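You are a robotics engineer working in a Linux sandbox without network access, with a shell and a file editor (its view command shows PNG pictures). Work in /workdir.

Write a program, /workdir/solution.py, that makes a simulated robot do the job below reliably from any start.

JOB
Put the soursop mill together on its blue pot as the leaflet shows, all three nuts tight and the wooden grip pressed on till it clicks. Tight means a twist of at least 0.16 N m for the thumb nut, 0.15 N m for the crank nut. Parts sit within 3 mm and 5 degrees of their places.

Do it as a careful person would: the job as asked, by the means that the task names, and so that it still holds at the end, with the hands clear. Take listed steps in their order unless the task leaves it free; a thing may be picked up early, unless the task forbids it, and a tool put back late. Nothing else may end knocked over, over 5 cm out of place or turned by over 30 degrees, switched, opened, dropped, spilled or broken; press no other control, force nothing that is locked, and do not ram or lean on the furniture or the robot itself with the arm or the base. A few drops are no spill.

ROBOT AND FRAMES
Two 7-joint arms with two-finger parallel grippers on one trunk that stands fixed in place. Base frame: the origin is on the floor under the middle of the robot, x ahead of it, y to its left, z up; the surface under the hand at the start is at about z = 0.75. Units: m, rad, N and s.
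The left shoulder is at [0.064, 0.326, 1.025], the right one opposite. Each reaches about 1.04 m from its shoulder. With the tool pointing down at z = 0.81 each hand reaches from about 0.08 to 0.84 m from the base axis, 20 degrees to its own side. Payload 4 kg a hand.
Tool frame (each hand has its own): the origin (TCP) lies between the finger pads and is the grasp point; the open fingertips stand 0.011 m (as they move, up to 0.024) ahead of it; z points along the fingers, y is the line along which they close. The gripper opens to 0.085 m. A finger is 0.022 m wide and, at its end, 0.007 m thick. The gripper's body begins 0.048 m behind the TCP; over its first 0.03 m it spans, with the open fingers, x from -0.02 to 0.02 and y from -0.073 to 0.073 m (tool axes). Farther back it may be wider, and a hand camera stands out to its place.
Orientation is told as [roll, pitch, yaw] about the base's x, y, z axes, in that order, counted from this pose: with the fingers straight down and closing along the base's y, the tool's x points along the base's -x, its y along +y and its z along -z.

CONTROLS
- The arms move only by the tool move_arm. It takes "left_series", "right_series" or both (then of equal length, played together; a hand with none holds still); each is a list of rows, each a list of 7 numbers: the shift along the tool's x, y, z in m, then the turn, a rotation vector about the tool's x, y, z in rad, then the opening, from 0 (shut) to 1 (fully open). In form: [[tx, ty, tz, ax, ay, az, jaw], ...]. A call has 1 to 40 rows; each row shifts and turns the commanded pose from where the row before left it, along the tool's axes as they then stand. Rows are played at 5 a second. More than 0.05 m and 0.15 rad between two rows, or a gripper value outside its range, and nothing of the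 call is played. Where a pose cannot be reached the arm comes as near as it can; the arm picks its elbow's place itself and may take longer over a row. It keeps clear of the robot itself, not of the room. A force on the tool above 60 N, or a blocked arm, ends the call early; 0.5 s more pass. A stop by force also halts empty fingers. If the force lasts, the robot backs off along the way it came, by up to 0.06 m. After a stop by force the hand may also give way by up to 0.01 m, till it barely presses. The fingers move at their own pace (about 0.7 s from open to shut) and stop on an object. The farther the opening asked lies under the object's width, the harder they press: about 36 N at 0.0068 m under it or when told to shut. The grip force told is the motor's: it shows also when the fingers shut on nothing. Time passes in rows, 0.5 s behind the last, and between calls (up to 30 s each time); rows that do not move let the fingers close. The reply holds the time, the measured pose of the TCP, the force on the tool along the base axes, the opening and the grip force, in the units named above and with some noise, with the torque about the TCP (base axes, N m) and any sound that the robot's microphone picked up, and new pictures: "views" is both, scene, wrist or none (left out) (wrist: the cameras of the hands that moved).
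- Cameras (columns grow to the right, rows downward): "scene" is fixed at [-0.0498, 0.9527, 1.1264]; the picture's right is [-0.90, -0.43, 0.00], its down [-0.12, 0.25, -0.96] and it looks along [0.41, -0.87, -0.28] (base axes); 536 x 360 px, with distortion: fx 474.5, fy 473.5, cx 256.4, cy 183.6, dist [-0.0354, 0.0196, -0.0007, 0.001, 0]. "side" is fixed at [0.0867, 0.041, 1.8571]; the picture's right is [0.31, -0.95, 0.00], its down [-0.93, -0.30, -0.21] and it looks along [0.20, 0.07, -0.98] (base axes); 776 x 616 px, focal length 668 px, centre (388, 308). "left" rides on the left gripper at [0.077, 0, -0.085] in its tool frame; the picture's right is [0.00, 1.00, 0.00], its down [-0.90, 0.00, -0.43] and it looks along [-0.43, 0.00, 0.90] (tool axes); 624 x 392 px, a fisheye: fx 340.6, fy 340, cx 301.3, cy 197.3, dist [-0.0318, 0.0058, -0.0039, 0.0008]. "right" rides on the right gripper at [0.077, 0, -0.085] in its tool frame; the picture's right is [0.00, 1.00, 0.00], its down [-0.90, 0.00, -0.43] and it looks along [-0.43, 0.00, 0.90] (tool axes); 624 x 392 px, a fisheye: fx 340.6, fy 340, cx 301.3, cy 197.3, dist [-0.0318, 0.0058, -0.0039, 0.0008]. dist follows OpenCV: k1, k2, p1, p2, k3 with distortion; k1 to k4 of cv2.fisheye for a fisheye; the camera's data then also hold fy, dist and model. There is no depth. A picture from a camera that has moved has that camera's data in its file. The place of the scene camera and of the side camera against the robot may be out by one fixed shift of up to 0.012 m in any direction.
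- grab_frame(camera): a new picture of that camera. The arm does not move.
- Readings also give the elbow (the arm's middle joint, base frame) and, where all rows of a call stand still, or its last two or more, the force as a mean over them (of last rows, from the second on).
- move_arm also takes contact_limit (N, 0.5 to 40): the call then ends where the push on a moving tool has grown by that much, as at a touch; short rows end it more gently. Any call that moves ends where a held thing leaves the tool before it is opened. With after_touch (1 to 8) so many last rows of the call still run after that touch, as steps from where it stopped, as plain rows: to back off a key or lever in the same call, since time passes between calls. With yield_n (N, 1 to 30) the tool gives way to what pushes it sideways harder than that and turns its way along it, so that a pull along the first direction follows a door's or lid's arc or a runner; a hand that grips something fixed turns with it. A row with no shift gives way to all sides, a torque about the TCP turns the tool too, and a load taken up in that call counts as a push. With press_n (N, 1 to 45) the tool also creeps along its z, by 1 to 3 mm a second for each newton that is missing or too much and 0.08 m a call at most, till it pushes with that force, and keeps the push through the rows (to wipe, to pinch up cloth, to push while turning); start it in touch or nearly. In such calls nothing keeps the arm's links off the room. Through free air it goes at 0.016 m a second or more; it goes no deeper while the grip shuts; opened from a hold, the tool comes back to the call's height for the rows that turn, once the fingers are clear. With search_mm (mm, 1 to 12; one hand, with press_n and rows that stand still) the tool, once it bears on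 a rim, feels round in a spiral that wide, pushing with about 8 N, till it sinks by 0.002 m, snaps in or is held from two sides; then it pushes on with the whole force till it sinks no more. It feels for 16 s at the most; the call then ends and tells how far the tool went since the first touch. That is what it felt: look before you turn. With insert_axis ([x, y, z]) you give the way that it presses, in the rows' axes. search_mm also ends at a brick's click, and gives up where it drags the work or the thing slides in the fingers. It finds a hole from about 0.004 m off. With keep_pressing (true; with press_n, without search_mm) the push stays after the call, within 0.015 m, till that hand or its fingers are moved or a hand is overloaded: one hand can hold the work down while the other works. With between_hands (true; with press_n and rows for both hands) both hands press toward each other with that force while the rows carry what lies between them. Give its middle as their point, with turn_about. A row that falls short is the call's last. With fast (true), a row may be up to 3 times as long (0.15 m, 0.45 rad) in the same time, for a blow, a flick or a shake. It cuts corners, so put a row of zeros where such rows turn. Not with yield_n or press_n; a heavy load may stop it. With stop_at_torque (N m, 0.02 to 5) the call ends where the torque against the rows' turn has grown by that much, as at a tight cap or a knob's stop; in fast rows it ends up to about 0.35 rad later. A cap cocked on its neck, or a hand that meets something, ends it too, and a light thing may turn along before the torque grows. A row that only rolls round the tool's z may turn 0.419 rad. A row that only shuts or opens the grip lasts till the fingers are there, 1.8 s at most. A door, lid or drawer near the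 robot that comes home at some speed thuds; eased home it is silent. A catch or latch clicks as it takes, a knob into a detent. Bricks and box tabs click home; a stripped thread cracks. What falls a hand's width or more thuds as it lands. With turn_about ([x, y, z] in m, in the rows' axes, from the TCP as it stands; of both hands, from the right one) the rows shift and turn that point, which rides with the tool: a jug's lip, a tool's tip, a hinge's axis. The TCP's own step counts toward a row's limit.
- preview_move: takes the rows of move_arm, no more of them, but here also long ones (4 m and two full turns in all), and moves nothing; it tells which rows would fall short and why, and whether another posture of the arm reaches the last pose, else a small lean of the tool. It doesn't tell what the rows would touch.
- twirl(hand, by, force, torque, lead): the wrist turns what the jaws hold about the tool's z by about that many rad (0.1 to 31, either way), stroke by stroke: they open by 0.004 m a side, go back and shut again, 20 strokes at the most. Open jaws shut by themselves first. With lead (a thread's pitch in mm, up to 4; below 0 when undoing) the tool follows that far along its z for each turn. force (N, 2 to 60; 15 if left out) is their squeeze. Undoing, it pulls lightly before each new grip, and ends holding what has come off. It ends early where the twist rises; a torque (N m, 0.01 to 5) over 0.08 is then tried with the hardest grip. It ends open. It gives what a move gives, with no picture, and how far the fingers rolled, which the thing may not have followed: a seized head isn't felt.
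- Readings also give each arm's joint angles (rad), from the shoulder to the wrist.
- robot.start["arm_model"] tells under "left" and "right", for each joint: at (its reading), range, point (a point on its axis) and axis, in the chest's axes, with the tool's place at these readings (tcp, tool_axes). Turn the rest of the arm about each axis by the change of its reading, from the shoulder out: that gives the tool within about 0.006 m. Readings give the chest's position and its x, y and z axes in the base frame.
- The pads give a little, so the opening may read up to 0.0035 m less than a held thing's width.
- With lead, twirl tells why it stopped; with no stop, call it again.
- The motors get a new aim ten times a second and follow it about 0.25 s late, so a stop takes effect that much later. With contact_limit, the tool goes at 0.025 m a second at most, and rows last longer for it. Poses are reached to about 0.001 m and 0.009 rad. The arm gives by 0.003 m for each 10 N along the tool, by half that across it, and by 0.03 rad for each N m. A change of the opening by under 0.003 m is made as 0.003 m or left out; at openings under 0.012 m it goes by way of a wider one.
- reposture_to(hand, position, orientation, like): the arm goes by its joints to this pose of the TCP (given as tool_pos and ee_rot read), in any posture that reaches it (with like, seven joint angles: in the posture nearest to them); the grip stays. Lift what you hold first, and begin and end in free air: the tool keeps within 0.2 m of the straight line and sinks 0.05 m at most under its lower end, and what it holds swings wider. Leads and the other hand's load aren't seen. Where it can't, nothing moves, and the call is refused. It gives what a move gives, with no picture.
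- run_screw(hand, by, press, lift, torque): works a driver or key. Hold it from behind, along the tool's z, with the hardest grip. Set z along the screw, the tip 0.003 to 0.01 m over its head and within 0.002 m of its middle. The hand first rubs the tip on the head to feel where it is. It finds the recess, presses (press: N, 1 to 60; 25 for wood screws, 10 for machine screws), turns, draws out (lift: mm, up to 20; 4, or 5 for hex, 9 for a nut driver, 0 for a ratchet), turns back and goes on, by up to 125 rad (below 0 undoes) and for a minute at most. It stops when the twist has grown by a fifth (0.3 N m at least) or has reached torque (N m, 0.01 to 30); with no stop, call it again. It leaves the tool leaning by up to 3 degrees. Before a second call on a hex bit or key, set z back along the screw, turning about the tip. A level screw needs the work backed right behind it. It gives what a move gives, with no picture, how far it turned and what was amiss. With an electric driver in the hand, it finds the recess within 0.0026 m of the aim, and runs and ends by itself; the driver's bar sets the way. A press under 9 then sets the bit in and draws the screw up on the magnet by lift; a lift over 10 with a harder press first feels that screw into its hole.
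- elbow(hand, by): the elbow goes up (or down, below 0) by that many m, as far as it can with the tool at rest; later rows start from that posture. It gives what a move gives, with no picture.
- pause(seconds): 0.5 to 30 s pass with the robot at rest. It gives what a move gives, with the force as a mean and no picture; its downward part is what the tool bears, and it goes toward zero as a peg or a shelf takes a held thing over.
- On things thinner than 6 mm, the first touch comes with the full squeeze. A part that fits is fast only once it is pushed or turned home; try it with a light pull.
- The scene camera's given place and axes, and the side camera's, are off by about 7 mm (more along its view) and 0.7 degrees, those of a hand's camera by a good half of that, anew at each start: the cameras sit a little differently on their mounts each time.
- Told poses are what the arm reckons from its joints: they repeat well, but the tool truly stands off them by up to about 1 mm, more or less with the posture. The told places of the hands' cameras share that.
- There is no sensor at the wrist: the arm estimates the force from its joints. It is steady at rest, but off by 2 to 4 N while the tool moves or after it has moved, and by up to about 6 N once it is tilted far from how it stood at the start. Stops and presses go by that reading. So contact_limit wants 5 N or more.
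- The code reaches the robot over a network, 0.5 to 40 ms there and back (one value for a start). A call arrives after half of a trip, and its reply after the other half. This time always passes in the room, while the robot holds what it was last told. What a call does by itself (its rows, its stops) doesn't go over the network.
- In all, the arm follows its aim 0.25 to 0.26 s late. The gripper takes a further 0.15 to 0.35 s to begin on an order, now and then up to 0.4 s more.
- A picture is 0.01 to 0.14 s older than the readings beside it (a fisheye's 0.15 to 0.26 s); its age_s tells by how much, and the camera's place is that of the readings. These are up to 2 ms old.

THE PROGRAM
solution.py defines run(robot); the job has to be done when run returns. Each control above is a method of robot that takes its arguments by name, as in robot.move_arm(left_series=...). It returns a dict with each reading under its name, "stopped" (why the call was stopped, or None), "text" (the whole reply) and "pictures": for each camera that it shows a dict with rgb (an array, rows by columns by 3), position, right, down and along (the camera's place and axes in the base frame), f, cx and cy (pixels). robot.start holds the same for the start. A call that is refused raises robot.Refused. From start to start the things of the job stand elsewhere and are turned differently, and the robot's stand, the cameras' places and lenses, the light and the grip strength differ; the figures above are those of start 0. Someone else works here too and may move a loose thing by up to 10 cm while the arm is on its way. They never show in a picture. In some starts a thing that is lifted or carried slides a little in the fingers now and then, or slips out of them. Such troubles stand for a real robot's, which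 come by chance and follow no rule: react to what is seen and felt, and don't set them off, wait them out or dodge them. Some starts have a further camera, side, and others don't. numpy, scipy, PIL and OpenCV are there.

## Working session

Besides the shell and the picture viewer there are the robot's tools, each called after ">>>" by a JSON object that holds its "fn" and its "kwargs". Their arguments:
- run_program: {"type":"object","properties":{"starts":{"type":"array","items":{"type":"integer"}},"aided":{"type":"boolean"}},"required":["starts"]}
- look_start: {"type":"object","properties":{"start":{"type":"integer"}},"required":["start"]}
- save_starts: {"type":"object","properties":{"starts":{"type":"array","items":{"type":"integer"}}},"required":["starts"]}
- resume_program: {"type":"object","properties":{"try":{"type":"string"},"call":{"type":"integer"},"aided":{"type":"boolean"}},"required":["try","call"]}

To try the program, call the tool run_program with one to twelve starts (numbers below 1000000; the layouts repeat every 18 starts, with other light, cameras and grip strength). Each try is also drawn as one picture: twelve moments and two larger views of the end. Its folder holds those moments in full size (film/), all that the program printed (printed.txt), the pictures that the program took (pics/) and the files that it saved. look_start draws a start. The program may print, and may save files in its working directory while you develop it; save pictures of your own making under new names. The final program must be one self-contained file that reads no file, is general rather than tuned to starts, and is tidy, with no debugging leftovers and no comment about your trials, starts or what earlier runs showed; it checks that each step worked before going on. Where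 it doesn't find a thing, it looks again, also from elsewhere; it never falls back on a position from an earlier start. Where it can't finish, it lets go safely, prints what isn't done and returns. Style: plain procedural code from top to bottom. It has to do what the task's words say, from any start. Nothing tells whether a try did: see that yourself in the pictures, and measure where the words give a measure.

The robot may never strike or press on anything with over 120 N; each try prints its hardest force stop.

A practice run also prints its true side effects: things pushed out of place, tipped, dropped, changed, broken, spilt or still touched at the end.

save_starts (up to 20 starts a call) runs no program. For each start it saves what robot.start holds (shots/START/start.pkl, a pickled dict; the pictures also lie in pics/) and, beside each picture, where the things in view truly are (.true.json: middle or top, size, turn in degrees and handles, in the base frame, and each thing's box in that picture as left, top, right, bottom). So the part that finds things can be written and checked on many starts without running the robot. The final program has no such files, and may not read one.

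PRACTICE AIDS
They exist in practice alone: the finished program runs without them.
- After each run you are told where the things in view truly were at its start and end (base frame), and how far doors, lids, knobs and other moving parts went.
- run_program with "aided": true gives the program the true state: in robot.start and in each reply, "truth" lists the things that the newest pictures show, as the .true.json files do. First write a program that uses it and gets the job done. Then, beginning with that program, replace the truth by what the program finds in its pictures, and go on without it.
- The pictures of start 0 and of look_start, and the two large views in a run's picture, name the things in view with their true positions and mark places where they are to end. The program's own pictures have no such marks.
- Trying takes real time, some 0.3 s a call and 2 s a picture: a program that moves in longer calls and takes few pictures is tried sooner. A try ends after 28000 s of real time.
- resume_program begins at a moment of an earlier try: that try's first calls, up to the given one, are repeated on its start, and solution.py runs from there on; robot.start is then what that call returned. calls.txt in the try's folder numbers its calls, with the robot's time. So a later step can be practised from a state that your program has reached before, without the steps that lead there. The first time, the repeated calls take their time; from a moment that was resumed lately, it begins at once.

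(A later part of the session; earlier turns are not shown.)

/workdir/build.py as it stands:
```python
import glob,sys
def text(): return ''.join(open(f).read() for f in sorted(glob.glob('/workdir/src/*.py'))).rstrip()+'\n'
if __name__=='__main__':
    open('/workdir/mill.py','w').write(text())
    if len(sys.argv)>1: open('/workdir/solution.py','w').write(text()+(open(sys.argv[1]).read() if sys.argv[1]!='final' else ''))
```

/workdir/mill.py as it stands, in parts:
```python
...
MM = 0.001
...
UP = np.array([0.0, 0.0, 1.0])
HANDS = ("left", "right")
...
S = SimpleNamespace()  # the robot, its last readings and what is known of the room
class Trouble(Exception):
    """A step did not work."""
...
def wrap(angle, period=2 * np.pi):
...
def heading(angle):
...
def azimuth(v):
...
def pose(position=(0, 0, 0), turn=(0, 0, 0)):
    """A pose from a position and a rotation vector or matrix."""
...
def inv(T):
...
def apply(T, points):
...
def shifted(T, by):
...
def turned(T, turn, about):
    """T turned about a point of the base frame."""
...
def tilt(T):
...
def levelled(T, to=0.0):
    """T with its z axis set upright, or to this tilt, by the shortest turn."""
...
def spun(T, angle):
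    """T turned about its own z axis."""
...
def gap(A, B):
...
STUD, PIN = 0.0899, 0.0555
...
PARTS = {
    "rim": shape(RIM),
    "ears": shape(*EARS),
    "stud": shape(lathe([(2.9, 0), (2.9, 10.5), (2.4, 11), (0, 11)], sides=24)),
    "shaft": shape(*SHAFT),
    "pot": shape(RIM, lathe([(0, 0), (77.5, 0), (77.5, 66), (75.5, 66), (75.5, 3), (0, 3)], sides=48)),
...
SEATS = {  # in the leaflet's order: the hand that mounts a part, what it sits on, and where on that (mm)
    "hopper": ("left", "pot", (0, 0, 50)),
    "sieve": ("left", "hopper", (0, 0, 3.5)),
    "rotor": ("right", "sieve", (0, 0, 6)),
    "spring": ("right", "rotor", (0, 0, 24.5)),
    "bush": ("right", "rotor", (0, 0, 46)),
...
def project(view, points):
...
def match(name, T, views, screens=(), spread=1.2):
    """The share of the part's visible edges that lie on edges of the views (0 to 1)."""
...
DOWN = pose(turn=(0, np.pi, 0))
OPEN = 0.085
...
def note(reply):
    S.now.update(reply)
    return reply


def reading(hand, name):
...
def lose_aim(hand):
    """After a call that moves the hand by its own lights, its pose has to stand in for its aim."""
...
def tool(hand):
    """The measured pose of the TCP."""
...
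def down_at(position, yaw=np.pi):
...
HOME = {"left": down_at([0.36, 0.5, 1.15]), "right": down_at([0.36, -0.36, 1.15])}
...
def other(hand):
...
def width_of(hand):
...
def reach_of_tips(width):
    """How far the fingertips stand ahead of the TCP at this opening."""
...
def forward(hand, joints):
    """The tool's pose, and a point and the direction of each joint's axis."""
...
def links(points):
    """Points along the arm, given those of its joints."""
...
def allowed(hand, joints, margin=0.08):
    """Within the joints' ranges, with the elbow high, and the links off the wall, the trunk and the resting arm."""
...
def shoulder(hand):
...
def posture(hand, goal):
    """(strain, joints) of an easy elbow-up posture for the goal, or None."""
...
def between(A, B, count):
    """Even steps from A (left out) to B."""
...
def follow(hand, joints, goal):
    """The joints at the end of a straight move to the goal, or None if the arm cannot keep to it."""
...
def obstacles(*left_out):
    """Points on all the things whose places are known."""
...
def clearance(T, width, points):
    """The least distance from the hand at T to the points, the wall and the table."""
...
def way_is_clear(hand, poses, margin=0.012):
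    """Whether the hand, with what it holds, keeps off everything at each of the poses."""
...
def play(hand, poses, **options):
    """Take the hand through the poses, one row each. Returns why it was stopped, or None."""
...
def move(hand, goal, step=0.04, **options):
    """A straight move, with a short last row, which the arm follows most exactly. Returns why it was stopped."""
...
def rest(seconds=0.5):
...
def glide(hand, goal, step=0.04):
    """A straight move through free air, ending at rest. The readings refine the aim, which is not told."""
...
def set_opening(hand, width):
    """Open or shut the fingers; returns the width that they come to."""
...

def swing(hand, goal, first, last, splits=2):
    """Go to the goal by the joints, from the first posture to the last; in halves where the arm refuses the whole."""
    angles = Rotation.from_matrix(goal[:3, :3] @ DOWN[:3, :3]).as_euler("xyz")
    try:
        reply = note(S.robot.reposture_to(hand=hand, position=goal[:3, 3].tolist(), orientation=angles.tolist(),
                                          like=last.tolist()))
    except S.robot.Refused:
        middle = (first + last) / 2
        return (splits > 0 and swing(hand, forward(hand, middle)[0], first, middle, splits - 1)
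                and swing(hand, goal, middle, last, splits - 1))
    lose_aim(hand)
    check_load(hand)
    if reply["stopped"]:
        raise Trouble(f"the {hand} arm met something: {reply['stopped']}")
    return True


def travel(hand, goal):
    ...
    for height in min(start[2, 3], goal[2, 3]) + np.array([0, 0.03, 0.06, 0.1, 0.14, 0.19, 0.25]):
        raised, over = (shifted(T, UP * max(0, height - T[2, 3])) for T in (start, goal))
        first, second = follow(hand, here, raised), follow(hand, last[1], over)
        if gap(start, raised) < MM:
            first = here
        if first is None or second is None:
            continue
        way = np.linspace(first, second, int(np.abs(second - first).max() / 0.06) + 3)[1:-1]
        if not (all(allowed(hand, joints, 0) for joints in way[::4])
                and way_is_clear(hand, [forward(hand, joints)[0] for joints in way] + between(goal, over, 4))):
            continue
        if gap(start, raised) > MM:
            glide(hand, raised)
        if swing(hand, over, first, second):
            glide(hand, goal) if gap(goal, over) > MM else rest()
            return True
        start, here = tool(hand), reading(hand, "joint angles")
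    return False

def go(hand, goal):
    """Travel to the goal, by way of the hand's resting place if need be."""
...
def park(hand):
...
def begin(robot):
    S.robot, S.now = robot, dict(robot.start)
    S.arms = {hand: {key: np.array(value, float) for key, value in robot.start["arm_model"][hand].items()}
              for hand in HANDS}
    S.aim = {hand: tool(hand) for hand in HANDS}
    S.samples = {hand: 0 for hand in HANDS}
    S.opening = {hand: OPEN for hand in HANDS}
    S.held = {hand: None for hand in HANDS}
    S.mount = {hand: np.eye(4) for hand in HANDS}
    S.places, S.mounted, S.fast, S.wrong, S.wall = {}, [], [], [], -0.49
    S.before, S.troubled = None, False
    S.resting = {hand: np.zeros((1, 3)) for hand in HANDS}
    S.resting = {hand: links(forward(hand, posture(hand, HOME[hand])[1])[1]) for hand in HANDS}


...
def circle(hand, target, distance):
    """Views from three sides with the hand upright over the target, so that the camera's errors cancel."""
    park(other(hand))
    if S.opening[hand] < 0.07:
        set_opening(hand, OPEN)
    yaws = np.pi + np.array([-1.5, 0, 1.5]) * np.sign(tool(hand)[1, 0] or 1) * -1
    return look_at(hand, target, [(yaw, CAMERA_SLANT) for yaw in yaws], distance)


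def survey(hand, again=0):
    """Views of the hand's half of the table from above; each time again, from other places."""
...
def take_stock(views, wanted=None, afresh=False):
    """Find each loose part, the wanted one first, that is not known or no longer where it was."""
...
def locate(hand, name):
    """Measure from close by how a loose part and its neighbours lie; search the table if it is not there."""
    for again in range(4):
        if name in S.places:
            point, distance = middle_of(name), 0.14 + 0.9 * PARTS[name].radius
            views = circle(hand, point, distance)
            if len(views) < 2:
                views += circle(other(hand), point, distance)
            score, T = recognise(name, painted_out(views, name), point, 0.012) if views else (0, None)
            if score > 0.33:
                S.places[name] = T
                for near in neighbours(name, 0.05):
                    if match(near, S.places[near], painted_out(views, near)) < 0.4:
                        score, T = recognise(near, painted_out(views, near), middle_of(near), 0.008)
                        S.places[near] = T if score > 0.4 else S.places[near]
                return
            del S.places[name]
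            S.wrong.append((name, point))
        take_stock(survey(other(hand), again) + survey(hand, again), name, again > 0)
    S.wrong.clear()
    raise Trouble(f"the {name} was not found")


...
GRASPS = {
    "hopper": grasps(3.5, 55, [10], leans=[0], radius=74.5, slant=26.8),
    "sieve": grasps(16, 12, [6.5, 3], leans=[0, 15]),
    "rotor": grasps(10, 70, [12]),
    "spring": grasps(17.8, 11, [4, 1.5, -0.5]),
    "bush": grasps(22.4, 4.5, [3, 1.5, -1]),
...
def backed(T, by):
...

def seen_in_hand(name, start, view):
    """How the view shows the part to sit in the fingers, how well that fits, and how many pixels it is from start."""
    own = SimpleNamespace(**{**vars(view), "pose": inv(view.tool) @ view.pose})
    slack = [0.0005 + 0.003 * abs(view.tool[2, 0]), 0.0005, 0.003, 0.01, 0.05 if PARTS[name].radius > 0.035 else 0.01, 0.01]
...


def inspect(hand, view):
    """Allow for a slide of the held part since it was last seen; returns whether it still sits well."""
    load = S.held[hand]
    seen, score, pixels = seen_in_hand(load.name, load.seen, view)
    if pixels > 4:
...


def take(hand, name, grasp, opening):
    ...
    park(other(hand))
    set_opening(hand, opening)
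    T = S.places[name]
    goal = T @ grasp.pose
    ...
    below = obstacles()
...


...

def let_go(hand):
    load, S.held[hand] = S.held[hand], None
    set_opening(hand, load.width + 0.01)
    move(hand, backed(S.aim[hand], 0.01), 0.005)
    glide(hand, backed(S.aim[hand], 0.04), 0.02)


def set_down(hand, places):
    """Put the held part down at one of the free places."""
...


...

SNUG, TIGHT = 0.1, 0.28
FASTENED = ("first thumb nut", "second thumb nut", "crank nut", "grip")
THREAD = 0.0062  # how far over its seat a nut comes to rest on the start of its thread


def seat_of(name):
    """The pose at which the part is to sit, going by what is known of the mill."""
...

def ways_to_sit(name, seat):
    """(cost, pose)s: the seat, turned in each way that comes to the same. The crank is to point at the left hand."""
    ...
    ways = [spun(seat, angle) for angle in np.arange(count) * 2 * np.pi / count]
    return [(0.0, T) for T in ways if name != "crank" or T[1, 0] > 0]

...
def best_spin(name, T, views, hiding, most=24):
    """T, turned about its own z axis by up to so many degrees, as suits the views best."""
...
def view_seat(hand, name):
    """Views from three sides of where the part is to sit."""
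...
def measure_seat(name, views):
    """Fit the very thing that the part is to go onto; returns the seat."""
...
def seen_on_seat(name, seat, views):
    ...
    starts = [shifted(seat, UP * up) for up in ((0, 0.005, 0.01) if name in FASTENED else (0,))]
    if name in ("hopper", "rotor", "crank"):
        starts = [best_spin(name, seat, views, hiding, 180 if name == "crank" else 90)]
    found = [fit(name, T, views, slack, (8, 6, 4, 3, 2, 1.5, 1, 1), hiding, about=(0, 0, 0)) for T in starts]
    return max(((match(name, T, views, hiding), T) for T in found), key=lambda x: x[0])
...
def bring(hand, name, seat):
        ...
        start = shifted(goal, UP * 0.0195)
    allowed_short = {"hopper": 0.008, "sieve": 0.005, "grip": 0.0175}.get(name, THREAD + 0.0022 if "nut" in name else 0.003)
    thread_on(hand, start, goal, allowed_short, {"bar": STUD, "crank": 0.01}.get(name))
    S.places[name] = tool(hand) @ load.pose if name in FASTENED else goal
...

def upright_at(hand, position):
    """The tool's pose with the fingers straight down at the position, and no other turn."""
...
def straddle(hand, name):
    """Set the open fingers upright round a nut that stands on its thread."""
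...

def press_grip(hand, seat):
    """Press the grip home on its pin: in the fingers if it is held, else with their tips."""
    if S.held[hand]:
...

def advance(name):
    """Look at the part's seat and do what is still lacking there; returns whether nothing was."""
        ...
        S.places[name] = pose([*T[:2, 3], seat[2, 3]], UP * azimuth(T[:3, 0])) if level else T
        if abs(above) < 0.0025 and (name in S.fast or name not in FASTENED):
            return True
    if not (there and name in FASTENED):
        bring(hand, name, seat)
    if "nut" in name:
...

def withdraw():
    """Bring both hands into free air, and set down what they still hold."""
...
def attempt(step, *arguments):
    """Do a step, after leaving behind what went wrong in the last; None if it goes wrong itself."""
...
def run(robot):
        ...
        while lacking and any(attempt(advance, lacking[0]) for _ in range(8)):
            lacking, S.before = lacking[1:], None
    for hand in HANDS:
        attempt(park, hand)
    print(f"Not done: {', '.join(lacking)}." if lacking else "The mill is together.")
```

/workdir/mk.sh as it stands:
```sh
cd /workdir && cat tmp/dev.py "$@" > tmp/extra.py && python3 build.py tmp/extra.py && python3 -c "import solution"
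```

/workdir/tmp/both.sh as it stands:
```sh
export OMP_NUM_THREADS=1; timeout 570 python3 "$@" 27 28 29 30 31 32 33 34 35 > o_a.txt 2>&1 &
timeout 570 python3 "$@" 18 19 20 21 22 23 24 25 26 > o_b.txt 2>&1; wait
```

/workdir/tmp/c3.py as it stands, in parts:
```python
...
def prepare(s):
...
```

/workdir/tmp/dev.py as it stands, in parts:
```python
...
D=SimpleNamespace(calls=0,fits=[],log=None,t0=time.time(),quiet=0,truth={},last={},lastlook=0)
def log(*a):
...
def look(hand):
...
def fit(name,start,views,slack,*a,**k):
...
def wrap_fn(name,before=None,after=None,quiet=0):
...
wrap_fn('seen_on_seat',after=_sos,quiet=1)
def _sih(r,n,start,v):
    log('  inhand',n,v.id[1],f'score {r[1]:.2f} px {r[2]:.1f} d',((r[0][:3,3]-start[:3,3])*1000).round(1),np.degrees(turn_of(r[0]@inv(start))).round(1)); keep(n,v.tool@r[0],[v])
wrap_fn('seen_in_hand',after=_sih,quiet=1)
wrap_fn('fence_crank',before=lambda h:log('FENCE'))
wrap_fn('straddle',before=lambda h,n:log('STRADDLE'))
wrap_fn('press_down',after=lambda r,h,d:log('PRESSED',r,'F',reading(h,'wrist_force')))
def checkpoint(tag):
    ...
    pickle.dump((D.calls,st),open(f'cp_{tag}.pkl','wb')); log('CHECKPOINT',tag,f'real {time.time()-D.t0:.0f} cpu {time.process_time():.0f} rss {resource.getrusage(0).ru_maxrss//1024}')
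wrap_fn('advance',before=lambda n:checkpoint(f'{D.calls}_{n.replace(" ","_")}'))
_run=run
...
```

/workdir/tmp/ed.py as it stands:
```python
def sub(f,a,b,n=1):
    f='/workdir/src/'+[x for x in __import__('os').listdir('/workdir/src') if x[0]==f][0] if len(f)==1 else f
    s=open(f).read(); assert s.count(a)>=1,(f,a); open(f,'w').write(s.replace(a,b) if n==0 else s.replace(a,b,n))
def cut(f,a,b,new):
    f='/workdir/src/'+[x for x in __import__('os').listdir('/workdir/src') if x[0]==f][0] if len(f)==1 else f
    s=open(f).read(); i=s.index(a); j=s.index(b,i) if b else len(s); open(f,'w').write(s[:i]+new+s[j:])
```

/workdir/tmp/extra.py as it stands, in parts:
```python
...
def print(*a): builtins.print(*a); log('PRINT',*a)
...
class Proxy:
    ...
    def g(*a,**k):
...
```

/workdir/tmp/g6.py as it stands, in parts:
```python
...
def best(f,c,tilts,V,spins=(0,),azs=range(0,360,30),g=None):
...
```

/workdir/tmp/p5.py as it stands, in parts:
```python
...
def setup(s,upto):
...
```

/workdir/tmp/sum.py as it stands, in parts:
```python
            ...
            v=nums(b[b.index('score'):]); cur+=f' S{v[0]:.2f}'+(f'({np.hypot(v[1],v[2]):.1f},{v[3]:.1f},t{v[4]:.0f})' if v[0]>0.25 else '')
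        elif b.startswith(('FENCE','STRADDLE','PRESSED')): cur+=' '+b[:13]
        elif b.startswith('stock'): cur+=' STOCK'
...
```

```bash
cd /workdir && cat > tmp/e1.py <<'E'
from ed import *
# 1
sub('f','''        if not (all(allowed(hand, joints, 0) for joints in way[::4])
                and way_is_clear(hand, [forward(hand, joints)[0] for joints in way] + between(goal, over, 4))):
''','''        if not way_is_clear(hand, [forward(hand, joints)[0] for joints in way] + between(goal, over, 4)):
''')
# 2
sub('f','''    S.now.update(reply)
    return reply''','''    S.now.update(reply)
    S.clicked |= any(sound in str(reply.get("heard")) for sound in ("snap", "click"))
    return reply''')
sub('f','S.before, S.troubled = None, False','S.before, S.troubled, S.clicked = None, False, False')
# 3
sub('f','''def swing(hand''','''def prepare(hand, width):
    """Set the opening of the empty hand, after rising as far as the fingers need for that."""
    here, points = tool(hand), obstacles()
    rise = next((up for up in (0, 0.02, 0.04, 0.07) if clearance(shifted(here, UP * up), width, points) > 0.012), 0.1)
    if rise:
        glide(hand, shifted(S.aim[hand], UP * rise))
    set_opening(hand, width)


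def swing(hand''')
sub('g','''        set_opening(hand, OPEN)
    yaws''','''        prepare(hand, OPEN)
    yaws''')
sub('i','''    set_opening(hand, opening)
    T = S.places[name]''','''    prepare(hand, opening)
    T = S.places[name]''')
# 7
cut('i','def seen_in_hand','def inspect','''def seen_in_hand(name, start, view, slides=(0,)):
    """How the view shows the part to sit in the fingers, how well that fits, and how many pixels it is from start."""
    own = SimpleNamespace(**{**vars(view), "pose": inv(view.tool) @ view.pose})
    slack = [0.0005 + 0.003 * abs(view.tool[2, 0]), 0.0005, 0.003, 0.01, 0.05 if PARTS[name].radius > 0.035 else 0.01, 0.01]
    found = [fit(name, shifted(start, UP * slide), [own], slack, (8, 6, 4, 3, 2, 1.5, 1, 1), about=inv(start)[:3, 3])
             for slide in slides]
    seen = max(found, key=lambda T: match(name, T, [own]) + 0.05 * (T is found[0]))
    here, there = (project(own, apply(T, PARTS[name].cloud)) for T in (seen, start))
    return seen, match(name, seen, [own]), np.linalg.norm(here - there, axis=1).max()


''')
sub('i','seen_in_hand(load.name, load.seen, view)','seen_in_hand(load.name, load.seen, view, (0, 0.004, 0.008))')
sub('i','''    load, S.held[hand] = S.held[hand], None
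    set_opening''','''    load, S.held[hand] = S.held[hand], None
    set_opening''')
sub('j','''    allowed_short = {"hopper": 0.008, "sieve": 0.005, "grip": 0.0175}.get(name, THREAD + 0.0022 if "nut" in name else 0.003)
''','''    allowed_short = {"hopper": 0.004, "spring": 0.008, "bush": 0.008, "grip": 0.0175}.get(name, 0.003 + THREAD * ("nut" in name))
''')
sub('j','THREAD = 0.0062  # how far over its seat a nut comes to rest on the start of its thread','THREAD = 0.0055  # how far over its seat a nut comes to rest on the start of its thread')
# 5
cut('j','def seat_of','def ways_to_sit','''def handy_direction():
    """The way for the crank to point in which the left hand holds it best."""
    return azimuth(S.places["pot"][:3, 3] - shoulder("left")) + np.radians(110)


def seat_of(name):
    """The pose at which the part is to sit, going by what is known of the mill."""
    _, parent, offset = SEATS[name]
    yaw = handy_direction() if name in ("hopper", "rotor") else azimuth(S.places[parent][:3, 0])
    return pose(apply(S.places[parent], np.array(offset) * MM), UP * (yaw - 0.09 * (name == "hopper")))


''')
sub('j','''if name != "crank" or T[1, 0] > 0]''','''if name != "crank" or T[:3, 0] @ heading(handy_direction()) > 0]''')
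# 4
sub('j','''    if name in ("hopper", "rotor", "crank"):
        starts = [best_spin(name, seat, views, hiding, 180 if name == "crank" else 90)]
''','''    if name in ("hopper", "rotor", "crank", "crank nut"):
        starts = [best_spin(name, T, views, hiding, {"crank": 180, "crank nut": 30}.get(name, 90)) for T in starts]
''')
cut('j','def upright_at','def advance','''def straddle(hand, tips, width, yaws=np.pi + np.radians([0, 45, -45, 90, -90])):
    """Set the open fingers upright round a thing of this width, with their tips down to a point."""
    prepare(hand, width + 0.014)
    for yaw in yaws:
        goal = down_at(tips + UP * reach_of_tips(width), yaw)
        high = posture(hand, shifted(goal, UP * 0.04))
        if high and follow(hand, high[1], goal) is not None:
            go(hand, shifted(goal, UP * 0.04))
            if move(hand, goal, 0.004, contact_limit=8) and gap(tool(hand), goal) > 0.002:
                raise Trouble(f"the {hand} fingers met something on the mill")
            return
    raise Trouble(f"the {hand} hand cannot reach over the mill")


def turn_crank(angle, width, height):
    """Lead the crank round by its pin or its grip, which has this width at this height."""
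    crank = S.places["crank"]
    straddle("left", apply(crank, [PIN, 0, height]), width, azimuth(crank[:3, 0]) + np.array([np.pi, 0]))
    set_opening("left", width + 0.002)
    start, angle = S.aim["left"], angle + np.sign(angle) * 0.001 / PIN
    play("left", [turned(start, UP * a, crank[:3, 3]) for a in np.linspace(0, angle, 4 + int(abs(angle) / 0.06))[1:]])
    for name in {"rotor", "crank", "crank nut", "grip"} & set(S.mounted):
        S.places[name] = turned(S.places[name], UP * angle, crank[:3, 3])
    let_go("left")


def hold_crank(hand):
    """Set the fingers loosely round the crank's free end, so that the rotor cannot turn."""
    prepare(hand, 0.045)
    crank, points, options = levelled(S.places["crank"]), obstacles("crank"), []
    for lean in np.radians([65, 55]):
        for spin in np.radians([0, 10, -10, 20, -20]):
            T = (crank @ pose([0.05, 0, 0.005], UP * (np.pi + spin)) @ DOWN @ pose(turn=(0, -lean, 0))
                 @ pose(-UP * reach_of_tips(0.024)))
            before = clearance(T, 0.045, points) > 0.002 and posture(hand, backed(T, 0.07))
            if before and way_is_clear(hand, [backed(T, 0.07)]) and follow(hand, before[1], T) is not None:
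                options.append((before[0] + 4 * abs(spin) - 3 * lean, T))
    if not options:
        raise Trouble("the crank cannot be held")
    T = min(options, key=lambda option: option[0])[1]
    go(hand, backed(T, 0.07))
    glide(hand, backed(T, 0.025))
    if move(hand, T, 0.004, contact_limit=8) and gap(tool(hand), T) > 0.003:
        raise Trouble("the fingers met something at the crank")
    set_opening(hand, 0.024)


def screw_down(hand, name, seat):
    """Run the nut between the fingers down its thread and tighten it."""
    height = tool(hand)[2, 3]
    lowest, snug = height - (S.places[name][2, 3] - seat[2, 3]) - 0.0005, False
    for _ in range(9):
        stroke = dict(by=1.0, force=40, torque=TIGHT) if snug else dict(by=15, torque=SNUG)
        reply = note(S.robot.twirl(hand=hand, lead=1.0, **stroke))
        lose_aim(hand)
        S.opening[hand], stopped = width_of(hand), reply["stopped"] or ""
        if "nothing" in stopped:
            S.mounted.remove(name)
            del S.places[name]
            raise Trouble(f"the {name} fell off its thread")
        height = max(height - reply["fingers rolled"] / (2 * np.pi) * MM, lowest)
        glide(hand, down_at([*tool(hand)[:2, 3], height], azimuth(-tool(hand)[:3, 0])))
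        if snug and "torque asked for" in stopped:
            return S.fast.append(name)
        snug = snug or bool(stopped)
    raise Trouble(f"the {name} does not come tight")


def centre_crank(hand):
    """Tightening drags the rotor to one end of its play in the crank's square hole: bring it back to the middle."""
    set_opening(other(hand), 0)
    set_opening(hand, 0)
    play(hand, [spun(S.aim[hand], -angle) for angle in np.linspace(0, PLAY, 6)[1:]])
    rest()


def tighten(hand, name, seat):
    """Tighten a nut that is held on its thread, or stands on it."""
    load, width = S.held[hand], GRASPS[name][0].width
    if load and (np.linalg.norm(load.pose[:2, 3]) > 0.0015 or tilt(load.pose) < np.pi - 0.04):
        let_go(hand)
    if not S.held[hand]:
        straddle(hand, apply(S.places[name], UP * 0.005), width)
    S.held[hand] = None
    if name == "crank nut":
        hold_crank(other(hand))
    screw_down(hand, name, seat)
    if name == "crank nut":
        centre_crank(hand)
        let_go(other(hand), 0.016)
    let_go(hand)


def press_grip(hand):
    """Press the grip, which is held on the pin or stands on it, down harder and harder until it clicks."""
    if not S.held[hand]:
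        hand = "left"
        park(other(hand))
        straddle(hand, apply(S.places["grip"], UP * 0.023), GRASPS["grip"][0].width)
        set_opening(hand, 0)
    S.held[hand] = None
    for limit in (15, 25, 33, 40):
        if not S.clicked:
            move(hand, shifted(S.aim[hand], -UP * 0.035), 0.002, contact_limit=limit)
    S.fast.append("grip")
    lose_aim(hand)
    let_go(hand)


''')
sub('j','SNUG, TIGHT = 0.1, 0.28\n','SNUG, TIGHT = 0.1, 0.28\nPLAY = np.radians(6)  # of the crank on the rotor\'s square, to either side\n')
cut('i','def let_go','def set_down','''def let_go(hand, room=0.01):
    """Open the fingers a little and draw them back."""
    S.held[hand] = None
    set_opening(hand, width_of(hand) + room)
    move(hand, backed(S.aim[hand], 0.01), 0.005)
    glide(hand, backed(S.aim[hand], 0.05), 0.02)


''')
sub('j','''        if abs(above) < 0.0025 and (name in S.fast or name not in FASTENED):
            return True
    if not (there and name in FASTENED):
''','''        if -0.004 < above < 0.0025 and (name in S.fast or name not in FASTENED):
            return True
    S.clicked = False
    askew = wrap(handy_direction() - azimuth(S.places["crank"][:3, 0])) if name == "crank nut" else 0
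    if abs(askew) > np.radians(20):
        turn_crank(np.clip(askew, -1.2, 1.2), 0.008, 0.018)
        return False
    if not (there and name in FASTENED):
''')
sub('j','press_grip(hand, seat)\n    else','press_grip(hand)\n    else')
sub('j','''def withdraw():''','''def line_up():
    """Look whether the crank lies along the bar, as in the leaflet, and turn it if not; returns whether it did."""
    S.places["grip"] = measure_seat("grip", view_seat("right", "grip"))
    askew = wrap(azimuth(S.places["bar"][:3, 0]) - azimuth(S.places["crank"][:3, 0]), np.pi)
    if abs(askew) < np.radians(2.5):
        return True
    park("right")
    turn_crank(askew, GRASPS["grip"][0].width, 0.025)
    return False


def withdraw():''')
sub('j','''            lacking, S.before = lacking[1:], None
''','''            lacking, S.before = lacking[1:], None
    if not lacking and not any(attempt(line_up) for _ in range(4)):
        lacking.append("crank along the bar")
''')
sub('j','''    crank = S.places["crank"]
    straddle("left"''','''    crank = S.places["crank"]
    park("right")
    straddle("left"''')
sub('j','''    park("right")
    turn_crank(askew, GRASPS''','''    turn_crank(askew, GRASPS''')
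sub('/workdir/tmp/dev.py',"wrap_fn('fence_crank',before=lambda h:log('FENCE'))","wrap_fn('hold_crank',before=lambda h:log('FENCE'))\nwrap_fn('turn_crank',before=lambda a,*r:log(f'TURN{np.degrees(a):.1f}'))")
sub('/workdir/tmp/dev.py',"before=lambda h,n:log('STRADDLE')","before=lambda *a:log('STRADDLE')")
sub('/workdir/tmp/dev.py',"wrap_fn('press_down',after=lambda r,h,d:log('PRESSED',r,'F',reading(h,'wrist_force')))","wrap_fn('press_grip',after=lambda r,h:log('PRESSED',S.clicked))\nwrap_fn('centre_crank',before=lambda h:look(h),after=lambda r,h:look(h))")
sub('/workdir/tmp/dev.py',"def _sih(r,n,start,v):","def _sih(r,n,start,v,*a):")
sub('/workdir/tmp/dev.py',"wrap_fn('advance',","wrap_fn('line_up',before=lambda:checkpoint(f'{D.calls}_line_up'))\nwrap_fn('advance',")
sub('/workdir/tmp/sum.py',"'STRADDLE','PRESSED')","'STRADDLE','PRESSED','TURN')")
E
PYTHONPATH=tmp python3 tmp/e1.py && sh mk.sh && python3 tmp/lint.py; cat tmp/p5.py | head -40
```

```text
unused ['rays_of']
S attrs ['aim', 'arms', 'before', 'clicked', 'fast', 'held', 'mount', 'mounted', 'now', 'opening', 'places', 'resting', 'robot', 'samples', 'table', 'troubled', 'wall', 'wrong']
lines 1746 longest 134
from c3 import *
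import mill, collections
def setup(s,upto):
    P,C,full,where=pickle.load(open(f'prep{s}.pkl','rb')); st=pickle.load(open(RUNS[s]+'/cp_end.pkl','rb'))[1]; vars(S).update(st)
    S.places=dict(full); S.mounted=[]; S.wrong=[]
    S.places,S.table,S.wall=dict(full),*pickle.load(open(f'table{s}.pkl','rb'))[1:]
    for n in SEATS:
        if len(WAYS[n][2])==1 or n=='crank nut': S.places[n]=spun(S.places[n],azimuth(S.places[n][2,:2]))
    for n in SEATS:
        if n==upto: break
        S.places[n]=ways_to_sit(n,seat_of(n))[0][1]; S.mounted.append(n)
    return C
def show(T): return f'{(T[:3,3]*1000).round(0)} tilt {np.degrees(tilt(T)):.1f}@{np.degrees(azimuth(T[:3,2])):.0f} yaw {np.degrees(azimuth(T[:3,0])):.1f}'
if __name__=='__main__':
  for a in sys.argv[1:]:
    s,n=a.split(':'); s=int(s); C=setup(s,n); hand=SEATS[n][0]
    print('==',s,n,show(S.places[n]),'mid',(middle_of(n)*1000).round(),'true',C[n]['centre'],C[n]['tilt'],'wall',round(S.wall,3),'pot',S.places['pot'][:2,3].round(3),'near',neighbours(n,0.04), 'misfit',round(misfit(n,S.places[n])*1000,1))
    T,points=S.places[n],obstacles(n); why=collections.Counter(); places=free_places(hand,n)
    for g in GRASPS[n]:
        goal=T@g.pose
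        if goal[2,2]>-0.45: why['flat']+=1; continue
        if clearance(goal,g.width,np.zeros((1,3)))<MM: why['floor/wall']+=1; continue
        op=opening_for(n,T,g,points)
        if not op:
            why['opening' if opening_for(n,T,g,np.zeros((1,3))) is None else next((k for k in S.places if k!=n and k not in BOARDS and opening_for(n,T,g,apply(S.places[k],PARTS[k].cloud)) is None),'?')]+=1; continue
        h=posture(hand,backed(goal,0.06))
        if not h or follow(hand,h[1],goal) is None: why['reach']+=1; continue
        why[f'ok{np.degrees(g.lean):.0f}']+=1
    print(dict(why))
    print('in board',(apply(inv(S.places['right board']),middle_of(n))*1000).round())
```

```bash
cd /workdir && cat > tmp/e1.py <<'E'
from ed import *
sub('i','glide(hand, backed(S.aim[hand], 0.05), 0.02)','glide(hand, backed(S.aim[hand], 0.04), 0.02)')
E
PYTHONPATH=tmp python3 tmp/e1.py && sh mk.sh && cat > tmp/p7.py <<'E'
from p5 import *
class Got(Exception): pass
def _go(h,T): raise Got(T)
mill.prepare=lambda *a:None; mill.go=_go; mill.park=lambda h:None
for s in map(int,sys.argv[1:]):
    o=f'{s}'
    for hop in (0,-8):
      for dev in (-20,-8,0,8,20):
        setup(s,'crank nut'); S.resting={h:np.zeros((1,3)) for h in HANDS}; S.resting={h:links(forward(h,posture(h,HOME[h])[1])[1]) for h in HANDS}
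        c=S.places['crank'][:3,3]
        for n in ('hopper','bar','first thumb nut','second thumb nut'): S.places[n]=turned(S.places[n],UP*np.radians(hop),c)
        S.places['crank']=turned(S.places['crank'],UP*np.radians(dev),c)@pose(turn=(0,0.11,0))
        S.now['left_grip_width']=0.045; S.now['right_grip_width']=0.029
        S.now['right_tool_pos']=c+UP*0.04; S.now['right_ee_rot']=[0,0,np.pi]
        try: hold_crank('left')
        except Got as g:
            T=g.args[0]; o+=f' {np.degrees(np.pi-tilt(T)):.0f}/{np.degrees(wrap(azimuth(-T[:3,2])-azimuth(S.places["crank"][:3,0]))):.0f}'
        except Trouble: o+=' NO'
        try: turn_crank(0.1,0.008,0.018)
        except Got as g: pass
        except Trouble: o+='(noturn)'
      o+=' |'
    print(o,flush=True)
E
cd tmp && sh both.sh p7.py; cat o_b.txt o_a.txt; sh both.sh p4.py; cat o_b.txt o_a.txt | grep -c "FAIL\|NOWAY"; cat o_b.txt o_a.txt | grep -o "^[0-9]*\||grip[^|]*$\||hopper[^|]*\||bar[^|]*\||crank [^n|][^|]*" | tr '\n' ' '
```

```text
18 65/-0 65/-0 65/-0 65/-0 65/-0 | 65/-0 65/-0 65/-0 65/-0 65/-0 |
19 65/-0 65/-0 65/-0 65/-0 65/-0 | 65/-0 65/-0 65/-0 65/-0 65/-0 |
20 65/10 55/-0 65/-0 65/-0 65/-0 | 65/10 55/-0 65/-0 65/-0 65/-0 |
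21 65/-0 65/-0 65/-0 65/-0 65/-0 | 65/-0 65/-0 65/-0 65/-0 65/-0 |
22 55/-0 65/-0 65/-0 65/-0 65/-0 | 55/-0 65/-0 65/-0 65/-0 65/-0 |
23 65/-0 65/-0 65/-0 65/-0 65/-0 | 65/-0 65/-0 65/-0 65/-0 65/-0 |
24 65/-0 65/-0 65/-0 65/-0 65/-0 | 65/-0 65/-0 65/-0 65/-0 65/-0 |
25 65/10 65/-0 65/-0 65/-0 65/-0 | 65/10 65/-0 65/-0 65/-0 65/-0 |
26 65/-0 65/-0 65/-0 65/-0 65/-0 | 65/-0 65/-0 65/-0 65/-0 65/-0 |
27 65/-0 65/-0 65/-0 65/-0 65/-0 | 65/-0 65/-0 65/-0 65/-0 65/-0 |
28 65/-0 65/-0 65/-0 65/-0 65/-0 | 65/-0 65/-0 65/-0 65/-0 65/-0 |
29 65/-0 65/-0 65/-0 65/-0 65/-0 | 65/-0 65/-0 65/-0 65/-0 65/-0 |
30 65/-0 65/-0 65/-0 65/-0 65/-0 | 65/-0 65/-0 65/-0 65/-0 65/-0 |
31 65/-0 65/-0 65/-0 65/-0 65/-0 | 65/-0 65/-0 65/-0 65/-0 65/-0 |
32 65/-0 65/-0 65/-0 65/-0 65/-0 | 65/-0 65/-0 65/-0 65/-0 65/-0 |
33 65/10 65/-0 65/-0 65/-0 65/-0 | 65/10 65/-0 65/-0 65/-0 65/-0 |
34 65/10 65/-0 65/-0 65/-0 65/-0 | 65/10 65/-0 65/-0 65/-0 65/-0 |
35 65/10 65/-0 65/-0 65/-0 65/-0 | 65/10 65/-0 65/-0 65/-0 65/-0 |
1
18 19 |crank [ t90>0 45/45 w20 c1.1 d29] 20 |grip L15 6s 21 22 23 |crank [ t30>0 16/45 w20 c1.0 d14] |grip L15 24 |grip L15 5s 25 |crank [ t15>0 15/0 w20 c0.2 d17] 26 |crank [ t90>0 30/60 w20 c1.0 d22] c0.5 L15 |grip L15 27 |grip [ t85>0 25/60 w20 c0.0 d12] 28 |crank c0.4 29 |crank [ t36>0 9/45 w20 c1.0 d28] 30 |crank w8 c0.4 31 |grip [ t85>85 5/5 w20 c0.0 d25] [ t85>0 40/45 w20 c0.3 d3] 32 |crank c0.5 33 34 |crank [ t81>81 9/9 w13 c0.0 d26] [ t81>0 36/45 w20 c1.0 d4] 35 |crank [ t24>0 22/45 w20 c1.0 d13] c0.5 L15 |grip L15 
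```

```bash
cd /workdir/tmp && grep "FAIL\|NOWAY" o_b.txt o_a.txt; cat p6.py | head -30
```

```text
o_a.txt:27|grip NOWAY|rotor L30|bush [ t27>0 13/15 w20 c0.4 d27]|second thumb nut [ t43>0 43/0 w20 c0.2 d6]|grip [ t85>0 25/60 w20 c0.0 d12]
from c3 import *
for s in map(int,sys.argv[1:]):
    P,C,full,where=pickle.load(open(f'prep{s}.pkl','rb')); st=pickle.load(open(RUNS[s]+'/cp_end.pkl','rb'))[1]; vars(S).update(st)
    S.places=dict(full); V=load(s); V=V.survey['left']+V.survey['right']
    for v,p in zip(V,P): v.pose=p
    t=find_table(painted_out(V)); pickle.dump((None,t,S.wall),open(f'table{s}.pkl','wb')); print(s,full['pot'][:2,3].round(3),S.wall)
```

```bash
cd /workdir && cat > tmp/e1.py <<'E'
from ed import *
sub('h','''        take_stock(survey(other(hand), again) + survey(hand, again), name, again > 0)
''','''        S.searches[name] += 1
        if S.searches[name] > 7:
            break
        take_stock(survey(other(hand), again) + survey(hand, again), name, again > 0)
''')
sub('f','S.before, S.troubled, S.clicked = None, False, False','S.before, S.troubled, S.clicked = None, False, False\n    S.searches = dict.fromkeys(SEATS, 0)')
E
PYTHONPATH=tmp python3 tmp/e1.py && sh mk.sh
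```

```text
(no output)
```

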